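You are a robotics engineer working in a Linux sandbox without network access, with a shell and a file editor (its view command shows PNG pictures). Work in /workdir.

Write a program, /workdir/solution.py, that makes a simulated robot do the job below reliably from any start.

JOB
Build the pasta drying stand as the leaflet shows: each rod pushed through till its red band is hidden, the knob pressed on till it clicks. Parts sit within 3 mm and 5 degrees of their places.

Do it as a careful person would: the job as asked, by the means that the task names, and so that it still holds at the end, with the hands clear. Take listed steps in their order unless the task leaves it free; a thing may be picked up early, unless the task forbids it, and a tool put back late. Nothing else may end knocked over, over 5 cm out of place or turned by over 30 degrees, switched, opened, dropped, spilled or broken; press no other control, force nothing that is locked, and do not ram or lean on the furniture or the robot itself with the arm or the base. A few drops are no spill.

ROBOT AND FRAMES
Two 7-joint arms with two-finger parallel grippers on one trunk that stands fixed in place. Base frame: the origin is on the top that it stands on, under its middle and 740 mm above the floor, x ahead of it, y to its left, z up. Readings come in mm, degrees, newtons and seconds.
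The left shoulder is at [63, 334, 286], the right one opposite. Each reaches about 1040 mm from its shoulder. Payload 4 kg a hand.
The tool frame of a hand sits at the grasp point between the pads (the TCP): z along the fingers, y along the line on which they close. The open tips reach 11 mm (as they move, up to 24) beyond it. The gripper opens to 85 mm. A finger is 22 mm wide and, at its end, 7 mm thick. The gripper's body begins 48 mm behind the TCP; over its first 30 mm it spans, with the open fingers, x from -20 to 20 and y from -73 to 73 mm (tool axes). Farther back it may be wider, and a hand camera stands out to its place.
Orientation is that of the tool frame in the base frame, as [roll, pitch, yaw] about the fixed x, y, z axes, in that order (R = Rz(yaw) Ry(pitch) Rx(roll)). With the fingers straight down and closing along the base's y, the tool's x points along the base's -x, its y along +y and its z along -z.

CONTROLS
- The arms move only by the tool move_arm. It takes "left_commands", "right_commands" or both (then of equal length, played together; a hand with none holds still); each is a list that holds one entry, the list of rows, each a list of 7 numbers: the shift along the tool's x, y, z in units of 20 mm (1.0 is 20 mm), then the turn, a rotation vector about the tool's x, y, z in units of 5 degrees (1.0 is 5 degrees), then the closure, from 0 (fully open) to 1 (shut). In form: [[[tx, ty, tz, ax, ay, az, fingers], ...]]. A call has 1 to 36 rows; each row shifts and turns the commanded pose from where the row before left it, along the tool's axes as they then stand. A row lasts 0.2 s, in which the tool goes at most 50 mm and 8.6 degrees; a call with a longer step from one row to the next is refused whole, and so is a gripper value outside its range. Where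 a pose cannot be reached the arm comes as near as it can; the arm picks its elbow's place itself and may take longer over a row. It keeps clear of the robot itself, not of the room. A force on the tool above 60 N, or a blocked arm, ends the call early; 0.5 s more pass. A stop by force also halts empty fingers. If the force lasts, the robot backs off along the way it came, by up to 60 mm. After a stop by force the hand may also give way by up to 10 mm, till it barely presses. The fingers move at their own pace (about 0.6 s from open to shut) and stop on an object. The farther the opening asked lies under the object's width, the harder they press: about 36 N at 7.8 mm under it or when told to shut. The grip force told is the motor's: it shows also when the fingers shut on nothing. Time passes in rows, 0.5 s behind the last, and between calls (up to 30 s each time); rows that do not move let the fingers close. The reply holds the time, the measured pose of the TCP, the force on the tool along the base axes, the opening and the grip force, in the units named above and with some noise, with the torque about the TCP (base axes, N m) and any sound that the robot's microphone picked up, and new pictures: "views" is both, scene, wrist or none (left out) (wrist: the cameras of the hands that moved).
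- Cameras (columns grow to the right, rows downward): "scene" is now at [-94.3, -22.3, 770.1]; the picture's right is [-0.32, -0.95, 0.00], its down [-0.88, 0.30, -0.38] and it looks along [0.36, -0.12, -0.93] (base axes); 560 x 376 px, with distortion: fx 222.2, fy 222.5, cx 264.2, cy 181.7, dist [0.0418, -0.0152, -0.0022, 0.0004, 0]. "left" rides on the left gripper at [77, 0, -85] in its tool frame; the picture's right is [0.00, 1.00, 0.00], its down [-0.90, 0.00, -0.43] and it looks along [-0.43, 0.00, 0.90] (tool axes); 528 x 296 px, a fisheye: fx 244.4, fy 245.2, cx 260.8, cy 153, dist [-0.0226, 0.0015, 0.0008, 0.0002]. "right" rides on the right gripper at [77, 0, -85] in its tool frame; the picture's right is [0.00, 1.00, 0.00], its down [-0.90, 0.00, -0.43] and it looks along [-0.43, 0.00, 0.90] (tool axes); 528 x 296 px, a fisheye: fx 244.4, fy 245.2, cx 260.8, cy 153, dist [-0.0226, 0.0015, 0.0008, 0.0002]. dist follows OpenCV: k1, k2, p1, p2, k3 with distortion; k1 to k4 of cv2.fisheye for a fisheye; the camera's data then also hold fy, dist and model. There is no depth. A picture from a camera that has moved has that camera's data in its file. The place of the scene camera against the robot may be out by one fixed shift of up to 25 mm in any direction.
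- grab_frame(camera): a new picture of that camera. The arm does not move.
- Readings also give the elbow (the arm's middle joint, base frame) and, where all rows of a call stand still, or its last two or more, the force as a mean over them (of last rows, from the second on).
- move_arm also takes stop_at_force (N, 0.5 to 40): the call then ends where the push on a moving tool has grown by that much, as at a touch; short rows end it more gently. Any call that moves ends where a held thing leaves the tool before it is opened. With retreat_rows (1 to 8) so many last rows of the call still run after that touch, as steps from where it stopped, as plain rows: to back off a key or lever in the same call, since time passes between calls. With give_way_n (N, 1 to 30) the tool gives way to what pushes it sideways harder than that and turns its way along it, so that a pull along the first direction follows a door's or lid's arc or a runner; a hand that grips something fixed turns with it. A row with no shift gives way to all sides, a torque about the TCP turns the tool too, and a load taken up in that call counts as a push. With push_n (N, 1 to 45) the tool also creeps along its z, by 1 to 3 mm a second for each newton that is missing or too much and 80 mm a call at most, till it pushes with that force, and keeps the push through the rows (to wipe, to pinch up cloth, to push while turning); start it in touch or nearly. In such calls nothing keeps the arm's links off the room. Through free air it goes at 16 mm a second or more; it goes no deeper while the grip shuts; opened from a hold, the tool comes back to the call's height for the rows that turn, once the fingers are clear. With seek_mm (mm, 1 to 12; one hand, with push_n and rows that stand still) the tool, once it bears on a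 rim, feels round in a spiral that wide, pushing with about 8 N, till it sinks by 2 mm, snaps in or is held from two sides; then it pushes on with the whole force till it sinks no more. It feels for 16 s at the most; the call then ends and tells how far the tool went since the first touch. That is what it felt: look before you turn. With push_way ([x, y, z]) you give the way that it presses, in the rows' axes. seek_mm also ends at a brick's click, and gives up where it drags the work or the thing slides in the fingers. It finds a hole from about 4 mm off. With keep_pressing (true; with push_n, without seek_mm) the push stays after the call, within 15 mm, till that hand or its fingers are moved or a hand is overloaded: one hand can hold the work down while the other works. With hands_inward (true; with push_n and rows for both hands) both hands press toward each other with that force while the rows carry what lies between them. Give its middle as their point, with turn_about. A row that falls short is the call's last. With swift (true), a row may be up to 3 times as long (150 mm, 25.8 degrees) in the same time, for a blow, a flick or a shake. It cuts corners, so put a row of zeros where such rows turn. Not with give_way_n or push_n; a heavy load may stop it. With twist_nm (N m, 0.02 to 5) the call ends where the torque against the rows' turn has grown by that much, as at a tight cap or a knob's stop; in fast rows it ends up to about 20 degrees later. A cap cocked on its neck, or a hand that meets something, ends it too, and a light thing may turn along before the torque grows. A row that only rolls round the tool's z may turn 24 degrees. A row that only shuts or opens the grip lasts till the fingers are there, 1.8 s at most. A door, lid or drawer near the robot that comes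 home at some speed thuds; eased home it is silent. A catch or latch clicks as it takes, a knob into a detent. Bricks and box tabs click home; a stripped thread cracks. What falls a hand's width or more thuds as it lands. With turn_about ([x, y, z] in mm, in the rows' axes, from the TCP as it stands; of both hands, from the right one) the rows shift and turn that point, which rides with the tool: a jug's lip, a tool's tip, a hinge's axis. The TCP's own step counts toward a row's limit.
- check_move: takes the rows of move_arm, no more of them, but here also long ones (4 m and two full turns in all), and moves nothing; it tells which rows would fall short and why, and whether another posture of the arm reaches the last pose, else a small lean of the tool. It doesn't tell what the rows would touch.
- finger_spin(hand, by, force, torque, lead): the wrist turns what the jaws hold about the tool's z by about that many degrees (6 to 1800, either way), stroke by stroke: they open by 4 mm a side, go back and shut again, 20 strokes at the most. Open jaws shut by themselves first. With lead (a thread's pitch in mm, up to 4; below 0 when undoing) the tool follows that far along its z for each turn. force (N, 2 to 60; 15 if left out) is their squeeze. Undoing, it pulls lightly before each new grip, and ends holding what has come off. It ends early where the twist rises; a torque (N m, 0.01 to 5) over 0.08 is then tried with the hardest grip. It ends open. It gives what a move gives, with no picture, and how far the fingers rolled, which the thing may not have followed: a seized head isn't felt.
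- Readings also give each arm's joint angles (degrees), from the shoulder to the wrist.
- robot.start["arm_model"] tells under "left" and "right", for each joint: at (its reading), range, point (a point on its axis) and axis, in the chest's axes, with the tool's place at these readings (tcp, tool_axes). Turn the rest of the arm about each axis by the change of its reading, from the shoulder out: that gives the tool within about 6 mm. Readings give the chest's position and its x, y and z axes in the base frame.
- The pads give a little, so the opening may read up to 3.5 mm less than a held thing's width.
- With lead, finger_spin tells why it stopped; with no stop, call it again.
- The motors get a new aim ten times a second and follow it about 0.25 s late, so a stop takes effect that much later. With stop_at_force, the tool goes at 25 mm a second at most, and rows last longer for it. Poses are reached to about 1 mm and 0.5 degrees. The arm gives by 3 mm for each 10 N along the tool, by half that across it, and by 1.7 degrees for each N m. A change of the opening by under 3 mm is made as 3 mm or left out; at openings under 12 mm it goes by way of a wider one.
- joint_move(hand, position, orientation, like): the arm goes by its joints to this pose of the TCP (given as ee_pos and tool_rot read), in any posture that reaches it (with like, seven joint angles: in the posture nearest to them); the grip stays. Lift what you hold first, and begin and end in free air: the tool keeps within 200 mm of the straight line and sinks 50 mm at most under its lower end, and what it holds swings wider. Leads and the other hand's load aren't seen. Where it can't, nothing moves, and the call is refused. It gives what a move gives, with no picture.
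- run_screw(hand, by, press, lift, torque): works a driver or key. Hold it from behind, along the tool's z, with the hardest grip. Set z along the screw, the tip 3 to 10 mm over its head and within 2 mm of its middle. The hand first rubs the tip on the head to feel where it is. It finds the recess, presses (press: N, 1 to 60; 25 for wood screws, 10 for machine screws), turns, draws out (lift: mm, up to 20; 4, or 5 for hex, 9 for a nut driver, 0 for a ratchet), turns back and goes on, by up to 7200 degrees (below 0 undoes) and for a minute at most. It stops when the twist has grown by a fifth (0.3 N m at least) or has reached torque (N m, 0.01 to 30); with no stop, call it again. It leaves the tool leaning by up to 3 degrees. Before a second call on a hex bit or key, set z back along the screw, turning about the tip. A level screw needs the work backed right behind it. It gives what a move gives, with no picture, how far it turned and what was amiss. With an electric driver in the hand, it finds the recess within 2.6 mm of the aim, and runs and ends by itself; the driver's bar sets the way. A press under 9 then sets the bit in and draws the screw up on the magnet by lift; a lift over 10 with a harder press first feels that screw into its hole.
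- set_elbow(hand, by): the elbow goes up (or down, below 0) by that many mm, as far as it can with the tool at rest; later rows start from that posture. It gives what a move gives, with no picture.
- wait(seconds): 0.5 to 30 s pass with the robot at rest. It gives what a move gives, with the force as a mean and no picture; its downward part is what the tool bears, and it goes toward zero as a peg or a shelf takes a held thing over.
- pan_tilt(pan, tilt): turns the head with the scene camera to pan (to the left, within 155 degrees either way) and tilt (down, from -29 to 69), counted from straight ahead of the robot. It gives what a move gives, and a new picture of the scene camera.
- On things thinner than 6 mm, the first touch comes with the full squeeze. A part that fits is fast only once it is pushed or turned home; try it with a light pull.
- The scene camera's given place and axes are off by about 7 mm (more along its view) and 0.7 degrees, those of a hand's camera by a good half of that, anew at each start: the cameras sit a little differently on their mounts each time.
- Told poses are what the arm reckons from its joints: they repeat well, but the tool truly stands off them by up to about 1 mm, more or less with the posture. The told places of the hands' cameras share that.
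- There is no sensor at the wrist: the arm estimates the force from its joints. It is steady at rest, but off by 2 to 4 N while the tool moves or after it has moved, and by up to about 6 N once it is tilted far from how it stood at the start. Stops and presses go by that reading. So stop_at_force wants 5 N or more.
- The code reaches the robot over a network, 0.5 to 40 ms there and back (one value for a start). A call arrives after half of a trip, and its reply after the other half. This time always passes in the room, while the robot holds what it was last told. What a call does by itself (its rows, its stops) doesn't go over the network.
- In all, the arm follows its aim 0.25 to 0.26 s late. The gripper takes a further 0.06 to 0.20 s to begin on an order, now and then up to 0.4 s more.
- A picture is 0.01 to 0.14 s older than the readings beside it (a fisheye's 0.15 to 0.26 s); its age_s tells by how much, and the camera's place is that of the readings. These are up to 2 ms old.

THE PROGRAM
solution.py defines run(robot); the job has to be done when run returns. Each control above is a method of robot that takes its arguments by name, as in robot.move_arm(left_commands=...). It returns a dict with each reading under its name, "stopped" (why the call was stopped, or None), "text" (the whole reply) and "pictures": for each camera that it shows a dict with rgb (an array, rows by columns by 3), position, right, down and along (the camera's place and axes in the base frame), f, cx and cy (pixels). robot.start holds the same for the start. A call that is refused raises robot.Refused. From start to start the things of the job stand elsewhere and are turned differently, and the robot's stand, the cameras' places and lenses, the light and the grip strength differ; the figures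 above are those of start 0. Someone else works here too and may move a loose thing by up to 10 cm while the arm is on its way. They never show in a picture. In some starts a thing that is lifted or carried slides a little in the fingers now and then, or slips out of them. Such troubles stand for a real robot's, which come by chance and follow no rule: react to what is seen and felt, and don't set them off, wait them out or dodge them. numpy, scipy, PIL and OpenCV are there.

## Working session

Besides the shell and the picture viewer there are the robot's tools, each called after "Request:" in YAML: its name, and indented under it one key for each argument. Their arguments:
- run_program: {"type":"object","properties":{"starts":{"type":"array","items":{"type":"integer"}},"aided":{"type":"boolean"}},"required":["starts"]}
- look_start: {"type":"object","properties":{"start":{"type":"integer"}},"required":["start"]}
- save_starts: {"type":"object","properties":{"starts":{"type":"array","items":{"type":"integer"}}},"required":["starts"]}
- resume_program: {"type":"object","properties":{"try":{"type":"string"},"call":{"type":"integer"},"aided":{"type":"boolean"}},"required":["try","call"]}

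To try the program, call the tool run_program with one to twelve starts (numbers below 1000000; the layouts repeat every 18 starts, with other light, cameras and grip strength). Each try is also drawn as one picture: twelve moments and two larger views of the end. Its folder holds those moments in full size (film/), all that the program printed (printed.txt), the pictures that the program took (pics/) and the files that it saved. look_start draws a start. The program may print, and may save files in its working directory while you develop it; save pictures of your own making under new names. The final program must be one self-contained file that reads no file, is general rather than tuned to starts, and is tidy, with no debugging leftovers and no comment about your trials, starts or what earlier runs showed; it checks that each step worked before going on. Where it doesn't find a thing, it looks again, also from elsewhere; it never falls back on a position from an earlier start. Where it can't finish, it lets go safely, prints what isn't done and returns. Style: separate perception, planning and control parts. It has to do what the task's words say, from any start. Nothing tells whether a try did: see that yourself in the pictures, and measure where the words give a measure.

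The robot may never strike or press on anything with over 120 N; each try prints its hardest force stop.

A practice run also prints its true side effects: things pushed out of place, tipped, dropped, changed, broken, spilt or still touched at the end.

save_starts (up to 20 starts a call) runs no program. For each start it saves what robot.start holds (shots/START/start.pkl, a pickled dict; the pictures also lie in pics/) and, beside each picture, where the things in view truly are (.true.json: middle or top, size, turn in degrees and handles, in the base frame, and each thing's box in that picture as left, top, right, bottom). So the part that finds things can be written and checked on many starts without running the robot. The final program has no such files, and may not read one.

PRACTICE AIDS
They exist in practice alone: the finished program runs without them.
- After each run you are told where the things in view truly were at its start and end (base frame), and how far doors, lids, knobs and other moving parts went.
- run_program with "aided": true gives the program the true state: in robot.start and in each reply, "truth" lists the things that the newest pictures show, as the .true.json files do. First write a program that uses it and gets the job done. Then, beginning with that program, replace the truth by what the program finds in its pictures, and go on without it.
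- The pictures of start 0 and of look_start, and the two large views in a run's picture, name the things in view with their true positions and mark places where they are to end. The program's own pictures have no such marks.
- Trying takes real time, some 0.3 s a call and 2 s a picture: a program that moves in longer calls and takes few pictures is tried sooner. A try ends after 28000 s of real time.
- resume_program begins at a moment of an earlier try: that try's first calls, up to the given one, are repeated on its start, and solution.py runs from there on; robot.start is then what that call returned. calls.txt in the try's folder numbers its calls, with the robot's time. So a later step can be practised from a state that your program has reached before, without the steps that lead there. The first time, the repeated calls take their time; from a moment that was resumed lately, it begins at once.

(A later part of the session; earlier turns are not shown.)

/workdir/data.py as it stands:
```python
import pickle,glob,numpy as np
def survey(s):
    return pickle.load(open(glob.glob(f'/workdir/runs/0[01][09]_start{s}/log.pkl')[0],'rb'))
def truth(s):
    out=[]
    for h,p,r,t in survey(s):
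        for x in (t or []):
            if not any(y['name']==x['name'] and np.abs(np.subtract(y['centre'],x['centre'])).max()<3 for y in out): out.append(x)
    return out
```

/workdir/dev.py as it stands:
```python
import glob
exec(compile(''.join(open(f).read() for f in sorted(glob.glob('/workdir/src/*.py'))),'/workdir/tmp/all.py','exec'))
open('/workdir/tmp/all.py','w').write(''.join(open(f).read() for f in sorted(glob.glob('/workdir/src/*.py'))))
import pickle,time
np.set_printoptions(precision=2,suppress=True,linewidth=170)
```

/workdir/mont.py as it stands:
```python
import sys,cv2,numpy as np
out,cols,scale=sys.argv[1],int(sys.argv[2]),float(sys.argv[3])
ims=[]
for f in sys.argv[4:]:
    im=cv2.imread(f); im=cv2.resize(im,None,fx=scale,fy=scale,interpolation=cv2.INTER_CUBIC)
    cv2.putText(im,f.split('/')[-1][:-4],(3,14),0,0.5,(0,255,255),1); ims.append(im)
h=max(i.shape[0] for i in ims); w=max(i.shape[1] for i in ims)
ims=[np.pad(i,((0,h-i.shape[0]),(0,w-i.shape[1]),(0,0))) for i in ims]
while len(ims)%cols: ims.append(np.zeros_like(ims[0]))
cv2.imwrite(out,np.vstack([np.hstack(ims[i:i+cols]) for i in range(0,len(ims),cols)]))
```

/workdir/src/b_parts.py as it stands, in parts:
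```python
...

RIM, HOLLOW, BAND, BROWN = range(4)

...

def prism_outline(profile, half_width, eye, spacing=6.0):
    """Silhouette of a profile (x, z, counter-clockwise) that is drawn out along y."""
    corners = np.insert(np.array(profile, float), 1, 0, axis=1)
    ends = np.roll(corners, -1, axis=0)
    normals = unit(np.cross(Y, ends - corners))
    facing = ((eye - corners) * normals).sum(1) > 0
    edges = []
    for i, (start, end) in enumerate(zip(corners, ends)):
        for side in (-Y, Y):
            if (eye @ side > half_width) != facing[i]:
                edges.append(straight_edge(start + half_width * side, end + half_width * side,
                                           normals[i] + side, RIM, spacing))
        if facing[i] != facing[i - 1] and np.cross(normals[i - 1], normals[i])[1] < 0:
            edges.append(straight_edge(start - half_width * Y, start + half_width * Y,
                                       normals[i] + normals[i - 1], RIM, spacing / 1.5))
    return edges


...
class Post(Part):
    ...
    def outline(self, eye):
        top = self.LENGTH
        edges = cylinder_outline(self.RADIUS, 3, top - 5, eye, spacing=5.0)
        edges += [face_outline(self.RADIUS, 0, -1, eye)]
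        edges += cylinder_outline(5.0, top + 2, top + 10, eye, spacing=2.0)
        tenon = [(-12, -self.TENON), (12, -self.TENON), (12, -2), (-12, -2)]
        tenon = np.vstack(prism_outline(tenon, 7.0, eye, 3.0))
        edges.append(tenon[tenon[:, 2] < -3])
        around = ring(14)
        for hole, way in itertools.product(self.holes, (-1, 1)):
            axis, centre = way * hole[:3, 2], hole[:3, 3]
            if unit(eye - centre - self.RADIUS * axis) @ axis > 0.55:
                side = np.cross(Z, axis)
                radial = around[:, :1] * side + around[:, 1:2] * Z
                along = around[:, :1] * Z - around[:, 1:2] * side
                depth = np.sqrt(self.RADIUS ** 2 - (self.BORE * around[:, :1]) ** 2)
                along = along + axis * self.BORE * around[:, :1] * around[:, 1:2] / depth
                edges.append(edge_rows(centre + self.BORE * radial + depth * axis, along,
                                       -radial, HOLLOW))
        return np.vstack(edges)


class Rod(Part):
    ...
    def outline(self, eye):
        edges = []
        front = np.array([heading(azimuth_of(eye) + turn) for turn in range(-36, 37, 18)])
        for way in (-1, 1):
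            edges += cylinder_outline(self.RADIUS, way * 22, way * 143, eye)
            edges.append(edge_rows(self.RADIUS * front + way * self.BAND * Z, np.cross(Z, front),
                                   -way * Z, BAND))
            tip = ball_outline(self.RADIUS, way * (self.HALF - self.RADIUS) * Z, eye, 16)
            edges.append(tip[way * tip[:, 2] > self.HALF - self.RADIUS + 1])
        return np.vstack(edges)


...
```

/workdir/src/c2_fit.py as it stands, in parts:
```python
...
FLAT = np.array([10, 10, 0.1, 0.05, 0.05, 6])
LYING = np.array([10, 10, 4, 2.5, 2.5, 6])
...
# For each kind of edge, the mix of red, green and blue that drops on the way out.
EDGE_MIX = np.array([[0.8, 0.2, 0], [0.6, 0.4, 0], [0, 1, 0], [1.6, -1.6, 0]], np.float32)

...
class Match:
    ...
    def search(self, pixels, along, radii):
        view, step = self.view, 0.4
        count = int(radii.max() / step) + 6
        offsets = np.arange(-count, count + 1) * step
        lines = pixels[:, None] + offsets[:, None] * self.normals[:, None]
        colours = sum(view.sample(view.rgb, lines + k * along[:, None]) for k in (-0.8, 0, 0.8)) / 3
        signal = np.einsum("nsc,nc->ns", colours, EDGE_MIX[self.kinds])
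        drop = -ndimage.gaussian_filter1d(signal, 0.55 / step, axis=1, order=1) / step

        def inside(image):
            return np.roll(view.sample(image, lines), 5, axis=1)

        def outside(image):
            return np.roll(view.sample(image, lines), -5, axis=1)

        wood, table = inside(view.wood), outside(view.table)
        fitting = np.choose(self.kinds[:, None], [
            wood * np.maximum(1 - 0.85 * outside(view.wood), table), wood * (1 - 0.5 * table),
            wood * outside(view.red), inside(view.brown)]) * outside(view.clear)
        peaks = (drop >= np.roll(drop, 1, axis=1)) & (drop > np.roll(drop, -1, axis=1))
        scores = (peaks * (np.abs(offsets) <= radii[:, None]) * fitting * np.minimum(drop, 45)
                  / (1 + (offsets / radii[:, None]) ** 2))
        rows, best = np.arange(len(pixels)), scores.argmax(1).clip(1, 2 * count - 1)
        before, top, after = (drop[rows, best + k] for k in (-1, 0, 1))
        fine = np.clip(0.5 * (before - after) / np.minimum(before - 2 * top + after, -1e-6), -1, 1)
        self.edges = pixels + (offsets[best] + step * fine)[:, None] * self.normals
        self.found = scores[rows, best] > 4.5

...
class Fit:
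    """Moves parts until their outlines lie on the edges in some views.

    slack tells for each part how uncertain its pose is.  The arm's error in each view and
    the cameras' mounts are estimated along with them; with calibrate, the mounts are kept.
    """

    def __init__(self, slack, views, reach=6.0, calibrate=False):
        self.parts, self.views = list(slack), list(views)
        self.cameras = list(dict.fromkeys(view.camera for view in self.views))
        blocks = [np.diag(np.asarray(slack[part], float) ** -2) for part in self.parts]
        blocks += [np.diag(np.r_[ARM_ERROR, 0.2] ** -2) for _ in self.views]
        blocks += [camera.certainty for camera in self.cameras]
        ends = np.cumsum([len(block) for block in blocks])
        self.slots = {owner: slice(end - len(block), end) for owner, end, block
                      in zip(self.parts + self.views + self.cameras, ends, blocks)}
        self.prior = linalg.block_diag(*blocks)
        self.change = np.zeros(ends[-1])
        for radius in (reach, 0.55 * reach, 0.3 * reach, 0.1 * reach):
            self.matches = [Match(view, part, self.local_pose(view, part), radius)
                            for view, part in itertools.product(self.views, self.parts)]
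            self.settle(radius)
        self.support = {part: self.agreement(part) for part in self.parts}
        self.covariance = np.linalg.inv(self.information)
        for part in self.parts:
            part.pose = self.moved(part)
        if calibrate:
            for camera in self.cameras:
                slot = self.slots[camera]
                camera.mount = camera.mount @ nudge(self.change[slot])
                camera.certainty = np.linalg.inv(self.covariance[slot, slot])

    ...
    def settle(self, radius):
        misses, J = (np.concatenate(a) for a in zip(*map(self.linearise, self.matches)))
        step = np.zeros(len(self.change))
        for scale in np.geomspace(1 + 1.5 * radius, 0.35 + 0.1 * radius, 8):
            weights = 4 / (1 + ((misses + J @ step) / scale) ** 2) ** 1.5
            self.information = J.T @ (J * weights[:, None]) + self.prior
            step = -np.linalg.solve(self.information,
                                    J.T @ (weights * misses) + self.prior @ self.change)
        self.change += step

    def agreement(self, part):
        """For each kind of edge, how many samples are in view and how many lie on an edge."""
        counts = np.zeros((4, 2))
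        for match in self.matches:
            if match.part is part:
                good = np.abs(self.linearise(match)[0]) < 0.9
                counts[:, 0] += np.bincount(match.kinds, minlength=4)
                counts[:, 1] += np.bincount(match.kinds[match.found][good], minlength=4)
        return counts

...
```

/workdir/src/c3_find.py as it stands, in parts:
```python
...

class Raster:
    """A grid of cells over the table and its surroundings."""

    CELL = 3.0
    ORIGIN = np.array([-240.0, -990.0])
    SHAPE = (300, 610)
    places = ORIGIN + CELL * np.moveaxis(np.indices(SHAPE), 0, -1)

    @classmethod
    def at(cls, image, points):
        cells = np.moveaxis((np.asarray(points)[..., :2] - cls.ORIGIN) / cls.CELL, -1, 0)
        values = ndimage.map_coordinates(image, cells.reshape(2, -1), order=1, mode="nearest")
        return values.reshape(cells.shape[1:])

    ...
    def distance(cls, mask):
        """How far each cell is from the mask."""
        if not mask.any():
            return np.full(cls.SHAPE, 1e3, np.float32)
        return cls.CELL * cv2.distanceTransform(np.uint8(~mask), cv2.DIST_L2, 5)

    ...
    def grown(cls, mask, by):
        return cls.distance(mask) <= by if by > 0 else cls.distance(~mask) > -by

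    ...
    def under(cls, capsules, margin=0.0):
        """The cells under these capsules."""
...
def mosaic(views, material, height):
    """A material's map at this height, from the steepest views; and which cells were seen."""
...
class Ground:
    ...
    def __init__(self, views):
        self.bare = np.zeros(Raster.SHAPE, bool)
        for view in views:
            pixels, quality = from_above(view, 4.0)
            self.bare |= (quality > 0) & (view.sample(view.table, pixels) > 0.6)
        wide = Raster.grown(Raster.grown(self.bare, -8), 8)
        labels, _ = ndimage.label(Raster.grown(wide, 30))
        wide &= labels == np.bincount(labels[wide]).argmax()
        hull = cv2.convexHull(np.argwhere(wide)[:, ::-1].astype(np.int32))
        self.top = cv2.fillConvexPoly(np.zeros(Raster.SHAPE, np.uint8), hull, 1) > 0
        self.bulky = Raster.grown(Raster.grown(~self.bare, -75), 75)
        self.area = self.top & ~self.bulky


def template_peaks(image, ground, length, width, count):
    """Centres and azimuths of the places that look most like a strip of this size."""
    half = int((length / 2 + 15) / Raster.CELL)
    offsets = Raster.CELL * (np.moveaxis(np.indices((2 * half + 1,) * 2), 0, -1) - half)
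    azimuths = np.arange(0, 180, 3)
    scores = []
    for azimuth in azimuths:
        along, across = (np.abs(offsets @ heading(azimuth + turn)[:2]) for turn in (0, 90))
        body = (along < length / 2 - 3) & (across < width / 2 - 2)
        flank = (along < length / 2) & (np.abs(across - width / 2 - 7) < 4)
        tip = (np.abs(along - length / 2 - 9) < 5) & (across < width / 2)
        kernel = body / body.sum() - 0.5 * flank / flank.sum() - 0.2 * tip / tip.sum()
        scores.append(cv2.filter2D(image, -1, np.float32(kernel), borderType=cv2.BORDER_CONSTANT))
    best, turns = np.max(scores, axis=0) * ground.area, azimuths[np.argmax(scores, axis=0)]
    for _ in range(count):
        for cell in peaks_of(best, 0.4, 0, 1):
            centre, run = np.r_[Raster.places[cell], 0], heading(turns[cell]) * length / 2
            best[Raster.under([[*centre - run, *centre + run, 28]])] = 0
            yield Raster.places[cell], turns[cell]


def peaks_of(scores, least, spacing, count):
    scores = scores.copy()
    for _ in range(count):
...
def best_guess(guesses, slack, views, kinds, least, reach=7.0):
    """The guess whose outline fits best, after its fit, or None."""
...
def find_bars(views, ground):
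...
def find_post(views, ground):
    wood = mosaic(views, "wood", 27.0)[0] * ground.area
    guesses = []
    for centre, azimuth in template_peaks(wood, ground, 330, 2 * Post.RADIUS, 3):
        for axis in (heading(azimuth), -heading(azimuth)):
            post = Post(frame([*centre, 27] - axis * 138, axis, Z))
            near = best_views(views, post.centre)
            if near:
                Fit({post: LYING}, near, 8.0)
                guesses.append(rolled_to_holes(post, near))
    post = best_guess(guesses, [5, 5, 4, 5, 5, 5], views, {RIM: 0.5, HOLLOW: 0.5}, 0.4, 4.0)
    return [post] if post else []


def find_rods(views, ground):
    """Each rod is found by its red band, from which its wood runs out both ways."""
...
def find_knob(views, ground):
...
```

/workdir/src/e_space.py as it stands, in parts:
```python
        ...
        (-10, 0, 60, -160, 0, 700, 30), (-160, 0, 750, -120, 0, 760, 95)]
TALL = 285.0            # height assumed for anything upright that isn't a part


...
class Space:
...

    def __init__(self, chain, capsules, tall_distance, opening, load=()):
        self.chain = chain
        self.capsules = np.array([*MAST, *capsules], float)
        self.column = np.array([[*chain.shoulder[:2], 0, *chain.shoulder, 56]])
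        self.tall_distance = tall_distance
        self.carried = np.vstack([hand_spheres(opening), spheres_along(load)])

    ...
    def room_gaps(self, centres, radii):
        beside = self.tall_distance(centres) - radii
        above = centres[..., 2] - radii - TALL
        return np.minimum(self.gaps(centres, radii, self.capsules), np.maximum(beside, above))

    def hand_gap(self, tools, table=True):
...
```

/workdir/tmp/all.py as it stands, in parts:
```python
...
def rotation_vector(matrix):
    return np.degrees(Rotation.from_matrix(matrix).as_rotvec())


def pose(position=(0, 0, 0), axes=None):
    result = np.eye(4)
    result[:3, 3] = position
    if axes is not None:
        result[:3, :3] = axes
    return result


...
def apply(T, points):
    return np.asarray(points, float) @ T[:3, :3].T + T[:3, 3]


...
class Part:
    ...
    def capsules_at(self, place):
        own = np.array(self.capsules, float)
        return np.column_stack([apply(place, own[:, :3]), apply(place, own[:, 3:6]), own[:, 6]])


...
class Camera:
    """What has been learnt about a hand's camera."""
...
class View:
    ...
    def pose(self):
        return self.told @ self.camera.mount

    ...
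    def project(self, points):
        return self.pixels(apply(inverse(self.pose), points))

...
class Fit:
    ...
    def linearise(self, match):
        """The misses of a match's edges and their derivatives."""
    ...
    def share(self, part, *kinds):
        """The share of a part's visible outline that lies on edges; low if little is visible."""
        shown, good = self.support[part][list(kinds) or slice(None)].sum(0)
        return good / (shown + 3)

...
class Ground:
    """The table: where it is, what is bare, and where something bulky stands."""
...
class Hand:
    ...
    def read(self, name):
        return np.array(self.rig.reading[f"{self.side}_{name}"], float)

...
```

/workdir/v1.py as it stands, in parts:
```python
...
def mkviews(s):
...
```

```bash
cd /workdir && cat > t2.py <<'EOF'
from v1 import *
import sys
for s in map(int,sys.argv[1:]):
    V=mkviews(s); g=Ground(V)
    tr=[t for t in truth(s) if t['name']!='leaflet']
    for k in range(3):
        P=[]
        for f in (find_bars,find_post,find_rods,find_knob): P+=f(V,g)
        for v in V: v.camera.certainty=Camera('x').certainty
        F=Fit({p:FLAT if isinstance(p,Bar) else LYING for p in P},V,6.0,True)
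        print(s,len(P),[np.r_[c.mount[:3,3],rotation_vector(c.mount[:3,:3])].round(2) for c in F.cameras])
    for v in V:
        r=np.concatenate([F.linearise(m)[0] for m in F.matches if m.view is v]) if 0 else 0
        print(F.change[F.slots[v]])
    print(np.sqrt(np.diag(np.linalg.inv(F.cameras[0].certainty))))
    for p in P:
        c=p.centre-(4*p.pose[:3,2] if isinstance(p,Knob) else 0)
        t=min(tr,key=lambda t:np.linalg.norm(c-t['centre'])); print(p.name[:5],c-t['centre'],round(F.share(p),2),end='; ')
    print()
EOF
python3 t2.py 8 12 | sed 's/array//g; s/np.float64//g; s/[()]//g; s/  */ /g'
```

```text
8 12 [[14.49, -2.18, 4.07, 0.27, -0.79, 0.16], [ 2.28, 1.66, -3.28, 0.21, 0.02, -0.17]]
8 13 [[13.11, -2.8 , 3.94, 0.2 , -0.73, 0.19], [ 2.65, 2.18, -3.61, 0.29, -0.03, -0.21]]
8 13 [[12.84, -3.14, 4.11, 0.15, -0.69, 0.19], [ 2.68, 2.08, -3.43, 0.28, -0.04, -0.2 ]]
[ 0.58 0.16 0.64 0.01 -0.27 0.13 -0.16]
[-0.16 -0.37 0.06 0.06 0.02 -0.04 -0.01]
[-0.42 0.2 -0.7 -0.08 0.26 -0.08 -0.23]
[ 0.07 0.18 -0.12 0.07 0.02 0.03 -0.1 ]
[-0.13 -0.67 0.15 -0.01 0.05 0.02 -0.26]
[ 0.06 0.49 -0.03 -0.07 -0.07 -0.05 -0.1 ]
[0.4 0.59 0.47 0.09 0.07 0.08]
lower [-1.57 -0.97 -0.15] 0.75; upper [-1.22 -2.76 0.1 ] 0.79; post [-0.84 -2.74 0.58] 0.84; rod [-2.11 0.62 -0.99] 0.85; rod [-2.25 0.41 -0.73] 0.78; rod [-2.16 0.73 -1. ] 0.96; rod [-2.33 0.57 -1.64] 0.89; rod [-2.46 -0.55 0.16] 0.77; rod [-2.13 1.25 -0.14] 0.96; rod [-2.44 0.91 -0.23] 0.95; rod [-2.4 0.9 -1.02] 0.74; rod [-2.17 -0.19 -2.67] 0.94; knob [-1.65 -2.1 0.46] 0.83; 
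12 13 [[ 3.62, -0.82, 6.82, -0.23, -0.25, 0.3 ], [-1.05, 0.01, 10.34, -0.23, -0.1 , -0.53]]
12 13 [[ 1.06, -1.5 , 5.69, -0.43, 0.07, 0.36], [ 0.23, 0.89, 4.76, -0.27, -0.21, -0.46]]
12 13 [[ 1.15, -1.96, 5.71, -0.48, 0.04, 0.39], [ 0.1 , 1.16, 4.15, -0.23, -0.2 , -0.42]]
[ 0.1 -0.35 0.79 0. 0.07 0.01 -0.3 ]
[-0.14 0.46 -0.84 -0.07 -0.02 -0.02 0.09]
[ 0.05 -0.12 0.05 0.06 -0.05 0.01 -0.1 ]
[-0.03 0.13 0.21 0. -0.05 0.01 -0.05]
[-0.08 -0.26 -0.18 0.03 -0.02 -0.05 -0.08]
[ 0.12 0.13 -0.02 -0.03 0.08 0.04 -0.06]
[0.39 0.48 0.46 0.08 0.07 0.08]
upper [-0.83 -0.72 -0.02] 0.84; lower [-1.47 -0.47 -0.01] 0.87; post [-1.73 -0.42 0.15] 0.83; rod [-1.02 0.33 1.55] 0.92; rod [-1. 0.31 1.24] 0.95; rod [-0.83 0.28 1.25] 0.96; rod [-0.81 0.37 1.72] 0.95; rod [-0.92 0.22 0.73] 0.98; rod [-0.89 0.65 2.38] 0.97; rod [-0.82 0.74 2.63] 0.94; rod [-0.82 0.82 2.69] 0.95; rod [-0.47 1.1 2.97] 0.96; knob [-1.54 -0.09 -0.3 ] 0.95; 
```

```bash
cd /workdir && cat > t3.py <<'EOF'
from v1 import *
import sys
ims=[]
for s in map(int,sys.argv[1:]):
    V=mkviews(s); g=Ground(V)
    for k in range(3):
        P=[]
        for f in (find_bars,find_post,find_knob)+((find_rods,) if k else ()): P+=f(V,g)
        for v in V: v.camera.certainty=Camera('x').certainty
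        F=Fit({p:FLAT if isinstance(p,Bar) else LYING for p in P},V,9.0 if k==0 else 5,True)
    print(s,len(P),[np.r_[c.mount[:3,3],rotation_vector(c.mount[:3,:3])].round(2) for c in F.cameras])
    for v in (V[0],V[3]):
        S=2; im=cv2.resize(v.rgb[...,::-1].astype(np.uint8),None,fx=S,fy=S,interpolation=cv2.INTER_CUBIC)
        pts=apply(v.tools[v.camera.side],[[x,y,z] for x in (11,) for y in (-49.5,-42.5,42.5,49.5) for z in (11,-10,-26)])
        for a in v.project(pts): cv2.circle(im,tuple(((a+.5)*S-.5).round().astype(int)),2,(0,0,255),-1)
        ims.append(im[350:520,200:900])
cv2.imwrite('tmp/m.png',np.vstack([np.hstack(ims[i:i+2]) for i in range(0,len(ims),2)]))
EOF
python3 t3.py 8 12 16 5| sed 's/array//g; s/np.float64//g; s/[()]//g; s/  */ /g'
```

```text
8 13 [[ 7.78, -2.73, 5.75, 0.16, 0.01, 0.12], [ 2.96, 2.83, -6.58, 0.36, -0.09, -0.17]]
12 13 [[ 1.25, -1.92, 5.74, -0.47, 0.03, 0.4 ], [ 0.1 , 1.21, 4.06, -0.22, -0.2 , -0.42]]
16 13 [[ 3.38, -0.08, 7.77, 0.21, -0.27, 0.61], [ 0.62, 3.78, -0.35, -0.16, -0.01, 0.27]]
5 13 [[ 1.15, 1.25, -7.69, -0.11, 0.29, 0.09], [ 1.12, 5.59, -0.02, -0.29, -0.35, -0.51]]
```

View /workdir/tmp/m.png

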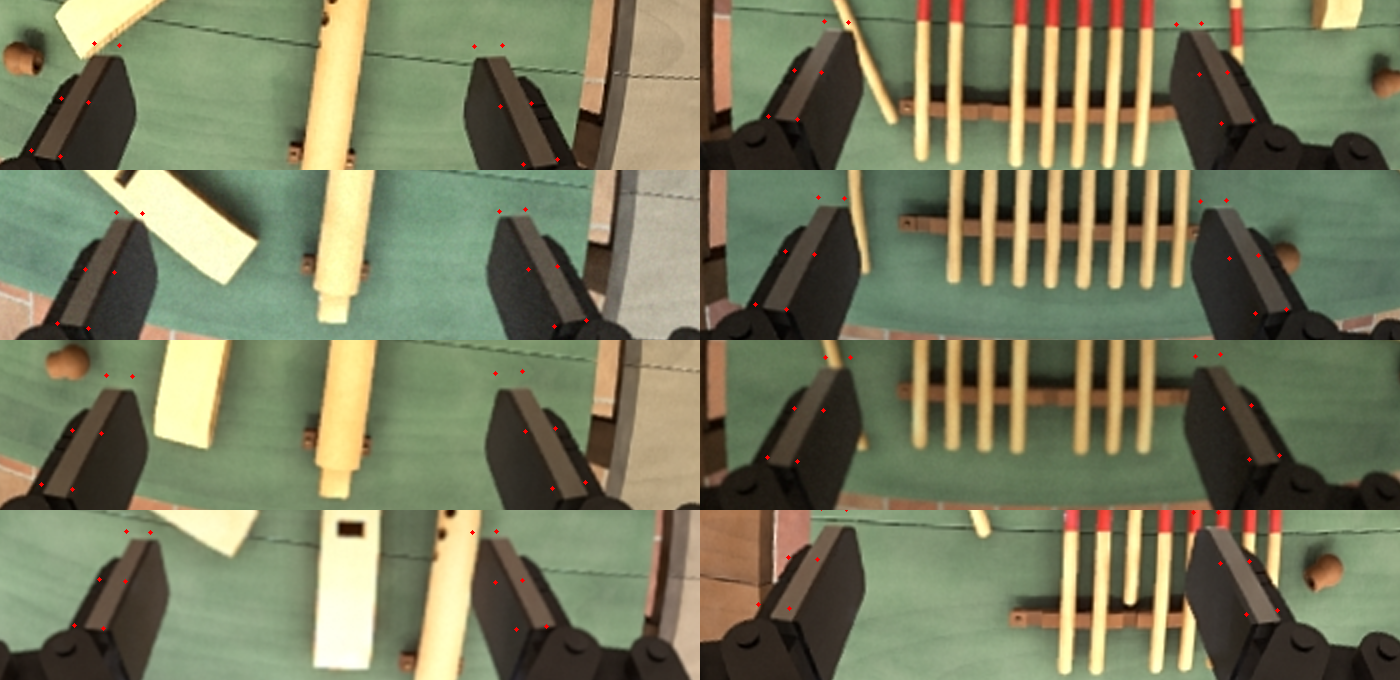

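```bash
cd /workdir && python3 - <<'EOF'
s=open('src/c2_fit.py').read()
s=s.replace("for radius in (reach, 0.55 * reach, 0.3 * reach, 0.1 * reach):","for radius in np.geomspace(reach, 0.6, 4 if reach < 8 else 7):")
s=s.replace("camera.certainty = np.linalg.inv(self.covariance[slot, slot])","camera.certainty = np.linalg.inv(calibrate * self.covariance[slot, slot])")
s=s.replace("reach=6.0, calibrate=False)","reach=6.0, calibrate=0)")
s=s.replace("""the cameras' mounts are estimated along with them; with calibrate, the mounts are kept.""","""the cameras' mounts are estimated along with them.  With calibrate above 0 the mounts are
    kept, and later fits take their variance to be so many times what was found here.""")
open('src/c2_fit.py','w').write(s)

s=open('src/c3_find.py').read()
s=s.replace("""        self.area = self.top & ~self.bulky
""","""        self.area = self.top & ~self.bulky
        front = Raster.places[self.top][:, 0].max()
        upright = self.bulky & (Raster.places[..., 0] < front - 60) & ~Raster.under(BASES, 45)
        self.to_upright = Raster.distance(Raster.grown(Raster.grown(upright, -30), 30))
        self.to_fixture = Raster.distance(np.zeros(Raster.SHAPE, bool))

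    def find_fixtures(self, views, parts):
        \"\"\"Marks the brown rack and cradle, which the parts hide in places.\"\"\"
        brown = (mosaic(views, "brown", 15.0)[0] > 0.5) & Raster.grown(self.area, -9)
        brown &= ~Raster.under(BASES, 15)
        for part in parts:
            brown &= ~Raster.under(part.capsules_at(part.pose), 1 if isinstance(part, (Rod, Post)) else 9)
        brown = ndimage.binary_opening(brown, np.ones((2, 2)))
        labels, count = ndimage.label(Raster.grown(brown, 24))
        fixtures = np.zeros(Raster.SHAPE, np.uint8)
        for label in range(1, count + 1):
            cells = np.argwhere(brown & (labels == label))
            if len(cells) >= 10:
                cv2.fillConvexPoly(fixtures, cv2.convexHull(np.int32(cells[:, ::-1])), 1)
        self.to_fixture = Raster.distance(fixtures > 0)

    def gaps(self, centres, radii):
        \"\"\"How far spheres are from the fixtures and from anything upright.\"\"\"
        return np.minimum(*(np.hypot(Raster.at(beside, centres), np.maximum(centres[..., 2] - top, 0))
                            for beside, top in ((self.to_fixture, 26), (self.to_upright, 285)))) - radii
""")
s=s.replace("class Raster:","""BASES = [(62, y, 0, 62, y, 0, 52) for y in (-333, 333)] + [(-10, 0, 0, 20, 0, 0, 60)]


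class Raster:""")
open('src/c3_find.py','w').write(s)

s=open('src/e_space.py').read()
s=s.replace("TALL = 285.0            # height assumed for anything upright that isn't a part\n","")
s=s.replace("def __init__(self, chain, capsules, tall_distance, opening, load=()):","def __init__(self, chain, capsules, ground, opening, load=()):")
s=s.replace("self.tall_distance = tall_distance","self.ground = ground")
s=s.replace("""        beside = self.tall_distance(centres) - radii
        above = centres[..., 2] - radii - TALL
        return np.minimum(self.gaps(centres, radii, self.capsules), np.maximum(beside, above))
""","""        return np.minimum(self.gaps(centres, radii, self.capsules), self.ground.gaps(centres, radii))
""")
open('src/e_space.py','w').write(s)
EOF
cat > t4.py <<'EOF'
from v1 import *
import sys
def perceive(s):
    V=mkviews(s); g=Ground(V)
    P=find_bars(V,g)+find_post(V,g)+find_knob(V,g)
    Fit({p:FLAT if isinstance(p,Bar) else LYING for p in P},V,14.0,100)
    g=Ground(V)
    P=find_bars(V,g)+find_post(V,g)+find_knob(V,g)+find_rods(V,g)
    F=Fit({p:FLAT if isinstance(p,Bar) else LYING for p in P},V,5.0,4)
    g.find_fixtures(V,P)
    return V,g,P,F
def draw(g,P,extra=()):
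    im=np.zeros(Raster.SHAPE+(3,),np.uint8); im[g.top]=(60,60,60); im[g.bare]=(0,90,0); im[g.to_upright==0]=(160,60,60); im[g.to_fixture==0]=(30,80,170)
    im[Raster.under(BASES)]=(200,200,200)
    for p in P: im[Raster.under(p.capsules_at(p.pose))]=(0,220,220) if not isinstance(p,UpperBar) else (150,220,220)
    for c,col in extra: im[Raster.under(c)]=col
    return im[::-1,::-1].copy()
if __name__=='__main__':
  for s in map(int,sys.argv[1:]):
    V,g,P,F=perceive(s); tr=[t for t in truth(s) if t['name']!='leaflet']
    E=np.array([min((p.centre-(4*p.pose[:3,2] if isinstance(p,Knob) else 0)-t['centre'] for t in tr),key=np.linalg.norm) for p in P])
    print(s,len(P),np.abs(E).max(0),E.mean(0),[np.r_[c.mount[:3,3],rotation_vector(c.mount[:3,:3])].round(1) for c in F.cameras])
    pickle.dump(([(type(p).__name__,p.pose) for p in P],g.__dict__),open(f'tmp/world{s}.pkl','wb')); cv2.imwrite(f'tmp/w{s}.png',draw(g,P))
EOF
export OMP_NUM_THREADS=1 OPENBLAS_NUM_THREADS=1; (python3 t4.py 0 1 2 3 4 5 6 7 8 > tmp/a.txt 2>&1 & python3 t4.py 9 10 11 12 13 14 15 16 17 > tmp/b.txt 2>&1; wait); cat tmp/a.txt tmp/b.txt | sed 's/array//g; s/np.float64//g; s/[()]//g; s/  */ /g'; python3 mont.py tmp/m.png 3 0.9 tmp/w{0,1,3,5,10,14}.png
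```

```text
0 13 [1.22 0.5 1.87] [-0.31 -0.02 0.93] [[-1.3, 2.1, 3.6, 0.2, -0.2, -0.1], [-0.4, 4.8, 3.4, -0.1, 0.1, 0.3]]
1 13 [1.65 2.87 4.6 ] [ 0.44 0.19 -1.96] [[-4.1, -4.3, 8.7, 0. , 1.2, -0.4], [ 1.2, 1.4, 0.3, -0. , 0.1, -0.2]]
2 13 [1.66 1.81 1.69] [-0.42 0.99 0.76] [[ 2.7, 2. , 2.8, 0.3, -0.1, 0.2], [ 0.9, -0.7, 6.1, -0.1, 0.3, 0.5]]
3 13 [2.02 2.34 6.9 ] [-0.97 1.06 -3.79] [[-1.6, 1.8, -2.2, -0.1, -0. , 0.3], [ 2. , -0.9, 11.8, -0. , 0. , -0. ]]
4 13 [1.62 0.57 4.7 ] [ 0.83 -0.15 0.36] [[ 1.2, -0.6, -5.4, 0.1, 0.1, 0.1], [ 1.1, 4.7, -8.2, -0.1, 0.2, -0. ]]
5 13 [2.3 1.29 2.11] [0.55 0.95 0.57] [[ 1.1, 1.3, -7.7, -0.1, 0.3, 0.1], [ 1.1, 5.5, 0.3, -0.3, -0.3, -0.5]]
6 13 [1.12 0.68 4.41] [0.54 0.37 0.95] [[ 4.6, -0.5, -3.9, -0.3, -0.2, 0.2], [ 2. , 2.2, -5.5, -0.1, 0.2, -0. ]]
7 13 [2.1 1.32 1. ] [0.59 0.93 0.53] [[ 1.5, -1.6, 2.6, -0.1, 0.1, -0.1], [ 2.7, -2.1, -5.2, -0.5, 0.5, -0.2]]
8 13 [1.57 0.94 2.73] [-1.27 -0.25 1.32] [[ 7.7, -2.7, 5.7, 0.2, 0. , 0.1], [ 2.9, 2.8, -6.4, 0.4, -0.1, -0.2]]
9 13 [2.88 1.06 1.51] [-0.17 -0.15 0.19] [[ 3. , 2.8, 1.1, -0.3, 0. , -0.1], [-1.8, 2.1, -0.1, -0.4, 0.1, 0. ]]
10 13 [2.85 1.39 2.81] [0.95 0.92 1.03] [[-0.5, 2. , 0.4, -0.1, -0. , 0. ], [ 6. , 3. , 6.8, 0. , 0.1, -0. ]]
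11 13 [0.5 1.6 2.53] [-0.05 1.09 -1.12] [[-3.4, 6.5, 0.9, 0.5, 0.5, -0.5], [-3.2, 0.7, 0.5, 0.2, 0.1, 0.2]]
12 13 [1.72 1.28 2.37] [-1.07 0.45 0.97] [[ 0.8, -1.9, 5.5, -0.5, 0.1, 0.4], [ 0. , 1.1, 4.5, -0.2, -0.2, -0.4]]
13 13 [1.27 1.22 0.98] [-0.76 0.36 0.31] [[ 0.4, 3.5, 1.8, -0.3, -0.3, -0.3], [-0.1, -0.9, 8.5, -0. , 0.1, 0.3]]
14 13 [2.52 0.99 4.93] [0.89 0.3 0.34] [[ 5.1, 1.6, -3.5, 0.1, -0.5, -0.4], [-1.1, 3.9, -2.3, 0.1, 0. , 0.2]]
15 13 [1.76 2.1 1.33] [-1.31 0.65 -0.37] [[-1.8, 4.9, -5.5, 0. , 0.6, 0.1], [-1.7, 1.5, -2.8, 0. , 0.1, -0.5]]
16 13 [2.19 1.91 3.68] [-0.81 -0.44 0.41] [[ 3.4, 0.1, 7.7, 0.2, -0.3, 0.6], [ 0.7, 3.8, -0.1, -0.2, -0. , 0.2]]
17 13 [1.05 1.69 1.23] [-0.34 0.59 0.46] [[ 0.2, 1.1, 5.7, -0.2, -0. , -0. ], [-1.3, 0.2, 8.3, 0.4, 0.2, 0.1]]
```

View /workdir/tmp/m.png

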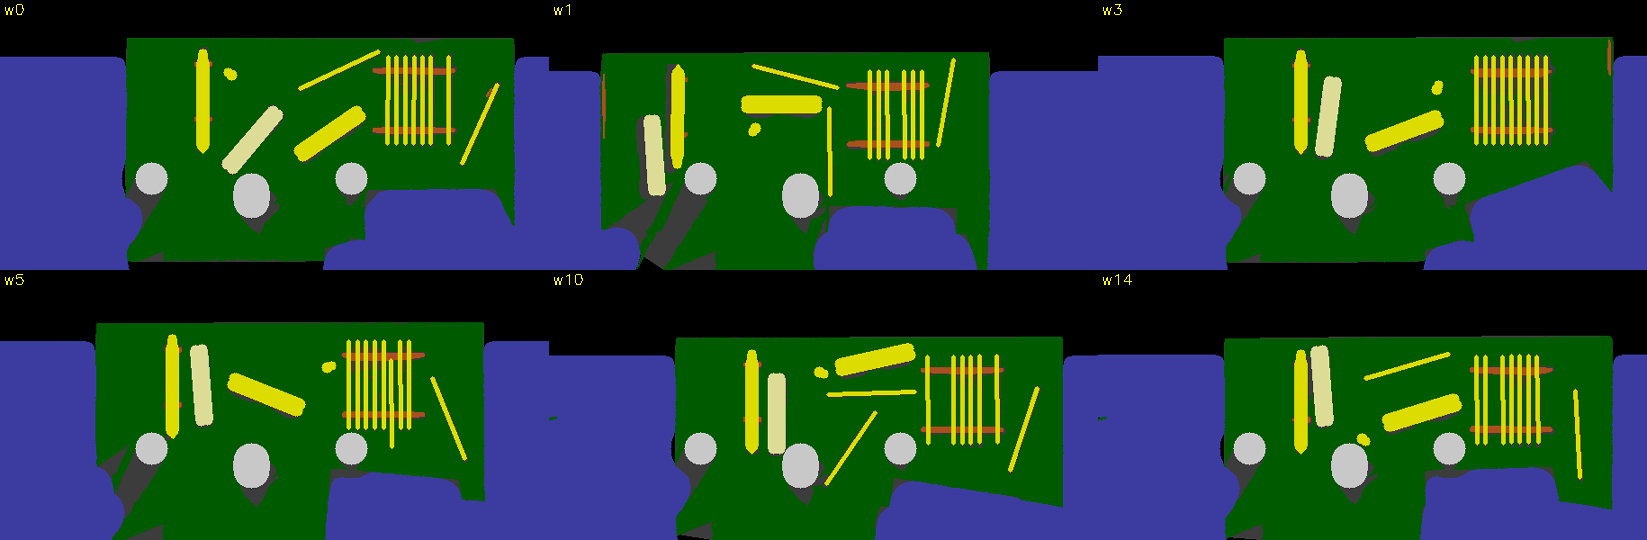

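```bash
cd /workdir && cat > t5.py <<'EOF'
from t4 import *
for s in map(int,sys.argv[1:]):
    V,g,P,F=perceive(s)
    for k in range(4):
        for v in V: v.camera.certainty=Camera('x').certainty
        F=Fit({p:FLAT if isinstance(p,Bar) else LYING for p in P},V,6.0,1)
        print(s,[np.r_[c.mount[:3,3],rotation_vector(c.mount[:3,:3])].round(2) for c in F.cameras],np.round(np.mean([F.share(p) for p in P]),3))
    F=Fit({p:FLAT if isinstance(p,Bar) else LYING for p in P},V,2.0)
    for v in V: print(F.change[F.slots[v]],sum(m.found.sum() for m in F.matches if m.view is v))
    ims=[]
    for v in V[:3]:
        S=2; im=cv2.resize(v.rgb[...,::-1].astype(np.uint8),None,fx=S,fy=S,interpolation=cv2.INTER_CUBIC)
        for m in F.matches:
            if m.view is v:
                for a,f in zip(v.project(apply(m.part.pose,m.points)),m.found): cv2.circle(im,tuple(((a+.5)*S-.5).round().astype(int)),1,(255,0,0) if f else (0,0,255),-1)
        ims.append(im[:450,150:900])
    cv2.imwrite('tmp/m.png',np.hstack(ims[:2]))
EOF
python3 t5.py 15 1 | sed 's/array//g; s/np.float64//g; s/[()]//g; s/  */ /g'
```

```text
15 [[ 3.54, 4.98, -4.1 , -0.08, -0.06, -0.05], [-1.72, 2.3 , -4.73, 0.09, 0.14, -0.55]] 0.929
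15 [[ 3.77, 5.04, -3.97, -0.07, -0.1 , -0.06], [-1.73, 2.44, -4.82, 0.11, 0.14, -0.55]] 0.933
15 [[ 3.78, 5.05, -3.96, -0.07, -0.1 , -0.06], [-1.73, 2.45, -4.81, 0.11, 0.14, -0.55]] 0.934
15 [[ 3.78, 5.02, -3.97, -0.08, -0.11, -0.06], [-1.73, 2.46, -4.8 , 0.11, 0.14, -0.55]] 0.934
[-0.03 0.26 0.59 -0.01 0.01 0.04 -0.3 ] 1317
[ 0.11 -0.19 -0.5 -0.01 0.01 -0.02 -0.01] 340
[-0.08 -0.06 -0.06 0.02 -0.02 -0.02 -0.29] 901
[ 0.09 0.12 0.31 -0.02 -0.09 -0.02 -0.09] 1154
[ 0.23 -0.25 -0.29 0.07 0.01 0.03 -0.1 ] 747
[-0.31 0.12 0.01 -0.06 0.08 -0.01 -0.08] 1353
1 [[ 1.27, -2.85, 8.88, 0.22, 0.5 , -0.5 ], [ 1.38, 2.72, -4.06, 0.14, 0.12, -0.21]] 0.927
1 [[ 1.33, -2.84, 8.76, 0.23, 0.48, -0.5 ], [ 1.39, 2.8 , -4.33, 0.15, 0.12, -0.2 ]] 0.927
1 [[ 1.33, -2.84, 8.74, 0.23, 0.48, -0.5 ], [ 1.39, 2.81, -4.37, 0.15, 0.12, -0.2 ]] 0.927
1 [[ 1.33, -2.84, 8.74, 0.23, 0.48, -0.5 ], [ 1.39, 2.81, -4.39, 0.15, 0.12, -0.2 ]] 0.927
[-0.32 0.2 -0.27 -0. -0.08 0.01 -0.14] 1359
[-0.17 -0.42 0.02 0.06 0.02 0.01 0.12] 427
[ 0.5 0.22 0.29 -0.06 0.05 -0.02 -0.29] 1202
[ 0.66 0.35 0.26 -0.04 0.1 -0.01 -0.13] 941
[ 0.36 -0.42 -0.56 -0.02 0.02 0.02 -0.06] 889
[-1.02 0.07 0.3 0.06 -0.13 -0.01 -0.11] 1043
```

View /workdir/tmp/m.png

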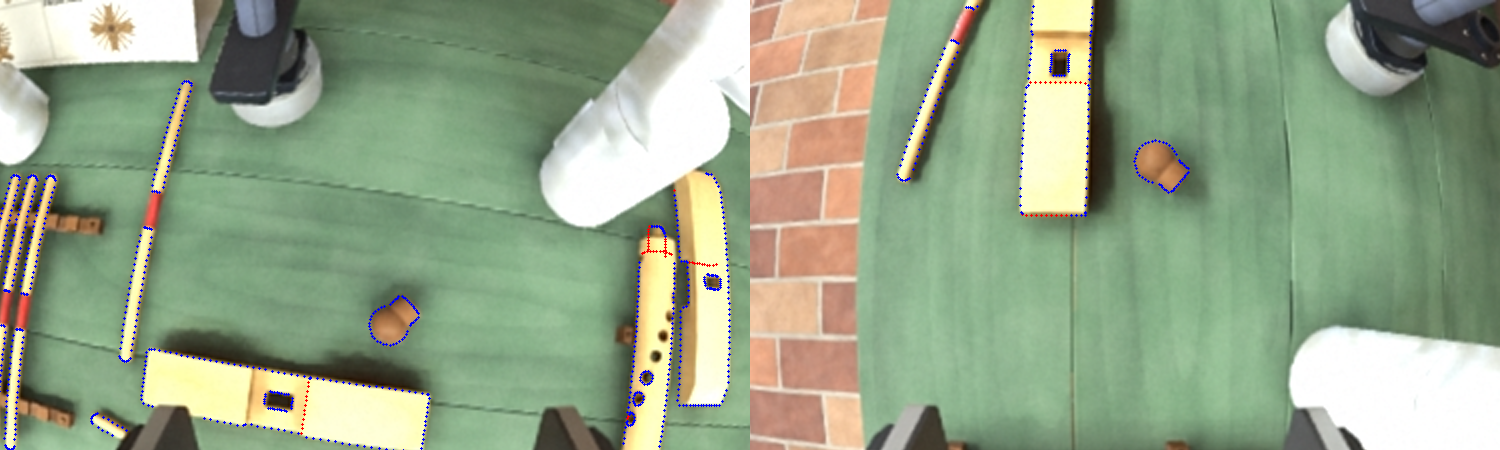

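```bash
cd /workdir && python3 - <<'EOF'
s=open('src/b_parts.py').read()
s=s.replace("RIM, HOLLOW, BAND, BROWN = range(4)","KINDS = RIM, TIP, HOLLOW, BAND, BROWN = range(5)")
s=s.replace("def prism_outline(profile, half_width, eye, spacing=6.0):","def prism_outline(profile, half_width, eye, kind=RIM, spacing=6.0):")
s=s.replace("normals[i] + side, RIM, spacing)","normals[i] + side, kind, spacing)").replace("normals[i - 1], RIM, spacing / 1.5)","normals[i - 1], kind, spacing / 1.5)")
s=s.replace("prism_outline(tenon, 7.0, eye, 3.0)","prism_outline(tenon, 7.0, eye, TIP, 3.0)")
s=s.replace("(self.HALF - self.RADIUS) * Z, eye, 16)","(self.HALF - self.RADIUS) * Z, eye, 16, TIP)")
open('src/b_parts.py','w').write(s)
s=open('src/c2_fit.py').read()
s=s.replace("EDGE_MIX = np.array([[0.8, 0.2, 0], [0.6, 0.4, 0], [0, 1, 0], [1.6, -1.6, 0]], np.float32)","EDGE_MIX = np.array([[0.8, 0.2, 0], [0.8, 0.2, 0], [0.6, 0.4, 0], [0, 1, 0], [1.6, -1.6, 0]])")
s=s.replace("""        fitting = np.choose(self.kinds[:, None], [
            wood * np.maximum(1 - 0.85 * outside(view.wood), table), wood * (1 - 0.5 * table),
            wood * outside(view.red), inside(view.brown)]) * outside(view.clear)
""","""        rim = wood * np.maximum(1 - 0.85 * outside(view.wood), table)
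        fitting = outside(view.clear) * np.choose(self.kinds[:, None], [
            rim, rim, wood * (1 - 0.5 * table), wood * outside(view.red), inside(view.brown)])
""")
s=s.replace("np.zeros((4, 2))","np.zeros((len(KINDS), 2))").replace("minlength=4","minlength=len(KINDS)")
s=s.replace("0.35 + 0.1 * radius, 8)","0.25 + 0.3 * radius, 8)")
open('src/c2_fit.py','w').write(s)
s=open('src/c3_find.py').read()
s=s.replace("""    post = best_guess(guesses, [5, 5, 4, 5, 5, 5], views, {RIM: 0.5, HOLLOW: 0.5}, 0.4, 4.0)
""","""    weights = {RIM: 0.3, HOLLOW: 0.35, TIP: 0.35}
    post = best_guess(guesses, [5, 5, 4, 5, 5, 5], views, weights, 0.4, 6.0)
""")
s=s.replace("Fit({post: LYING}, near, 8.0)","Fit({post: LYING}, near, 12.0)")
open('src/c3_find.py','w').write(s)
s=open('t4.py').read()
a=s.index("    P=find_bars"); b=s.index("    g.find_fixtures")
s=s[:a]+"""    for reach in (14,7,4):
        P=find_bars(V,g)+find_post(V,g)+find_knob(V,g)+(find_rods(V,g) if reach<14 else [])
        for v in V: v.camera.certainty=Camera('x').certainty
        F=Fit({p:FLAT if isinstance(p,Bar) else LYING for p in P},V,reach,4)
        g=Ground(V); print('  ',len(P),[round(p.rating,2) for p in P if isinstance(p,Post)],[np.r_[c.mount[:3,3],rotation_vector(c.mount[:3,:3])].round(1) for c in F.cameras])
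"""+s[b:]
s=s.replace(",[np.r_[c.mount[:3,3],rotation_vector(c.mount[:3,:3])].round(1) for c in F.cameras])\n    pickle",",[p.pose[0,2].round(1) for p in P if isinstance(p,Post)])\n    pickle")
open('t4.py','w').write(s)
EOF
export OMP_NUM_THREADS=1 OPENBLAS_NUM_THREADS=1; (python3 t4.py 0 1 2 3 4 5 6 7 8 > tmp/a.txt 2>&1 & python3 t4.py 9 10 11 12 13 14 15 16 17 > tmp/b.txt 2>&1; wait); cat tmp/a.txt tmp/b.txt | sed 's/array//g; s/np.float64//g; s/[()]//g; s/  */ /g' | awk 'NR%4==0 || NR<=16'
```

```text
 4 [0.9] [[-1.3, 2. , 1.9, 0.1, -0.2, -0.1], [-0.3, 3.8, 2.4, -0.2, 0. , 0.2]]
 13 [0.9] [[-1.2, 2. , 3.6, 0.2, -0.2, -0.1], [-0.4, 4.8, 3.2, -0.1, 0.1, 0.3]]
 13 [0.9] [[-1.2, 2.1, 3.6, 0.2, -0.2, -0.1], [-0.4, 4.8, 3.2, -0.1, 0.1, 0.3]]
0 13 [1.26 0.47 2.24] [-0.24 -0.14 1.13] [-1.0]
 4 [0.7] [[ 0.4, -2.6, 4.9, 0.2, 0.5, -0.4], [ 2.7, 1.3, -6.6, 0.1, 0. , -0.2]]
 13 [0.92] [[ 1.3, -2.8, 8. , 0.2, 0.5, -0.5], [ 1.4, 2.7, -4.6, 0.1, 0.1, -0.2]]
 13 [0.92] [[ 1.3, -2.8, 8.1, 0.2, 0.5, -0.5], [ 1.4, 2.8, -4.5, 0.2, 0.1, -0.2]]
1 13 [2.61 0.89 1.55] [0.62 0.12 0.5 ] [-1.0]
 4 [0.9] [[ 2.1, 2.2, 1.4, 0.3, -0. , 0.2], [ 1.2, -0.6, 5. , -0.1, 0.3, 0.4]]
 13 [0.9] [[ 2.8, 1.9, 2.7, 0.3, -0.1, 0.2], [ 1. , -0.7, 5.9, -0.1, 0.3, 0.5]]
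 13 [0.9] [[ 2.8, 1.9, 2.7, 0.3, -0.1, 0.2], [ 1. , -0.7, 5.9, -0.1, 0.3, 0.5]]
2 13 [1.56 1.66 2.1 ] [-0.37 0.85 1.01] [-1.0]
 4 [0.86] [[-2.4, 2. , -2.9, -0.1, 0.1, 0.2], [ 2. , 0.2, 3.7, 0.1, -0. , 0.1]]
 13 [0.86] [[-1.6, 1. , -1.1, -0.2, -0. , 0.2], [1.9, 0.9, 5.1, 0.2, 0. , 0.2]]
 13 [0.85] [[-1.6, 1. , -1. , -0.2, -0. , 0.2], [1.9, 0.9, 5.1, 0.2, 0. , 0.2]]
3 13 [1.33 0.78 3.1 ] [-0.38 -0.19 1.36] [-1.0]
4 13 [1.48 0.57 2.25] [ 0.84 -0.13 0.89] [-1.0]
5 13 [2.36 1.05 2.63] [0.63 0.73 0.88] [-1.0]
6 13 [1.14 0.7 2.96] [0.6 0.37 1.5 ] [-1.0]
7 13 [2.12 1.21 2.21] [0.68 0.74 0.99] [-1.0]
8 13 [1.55 1.05 2.93] [-1.24 -0.34 1.46] [-1.0]
9 13 [0.83 1.81 1.7 ] [-0.28 -0.39 0.76] [-1.0]
10 13 [2.86 1.39 2.87] [0.93 0.88 1.08] [-1.0]
11 13 [1.39 1.06 2.32] [0.76 0.58 1.03] [-1.0]
12 13 [1.77 1.07 3.11] [-1.02 0.22 1.36] [-1.0]
13 13 [1.26 1.25 1.33] [-0.74 0.19 0.46] [-1.0]
14 13 [2.58 0.91 2.19] [0.96 0.31 0.94] [-1.0]
15 13 [1.38 1.73 1.89] [-0.91 1.03 0.97] [-1.0]
16 13 [1.87 1.9 2.82] [-0.76 -0.47 0.96] [-1.0]
17 13 [1.07 1.57 1.57] [-0.3 0.47 0.64] [-1.0]
```

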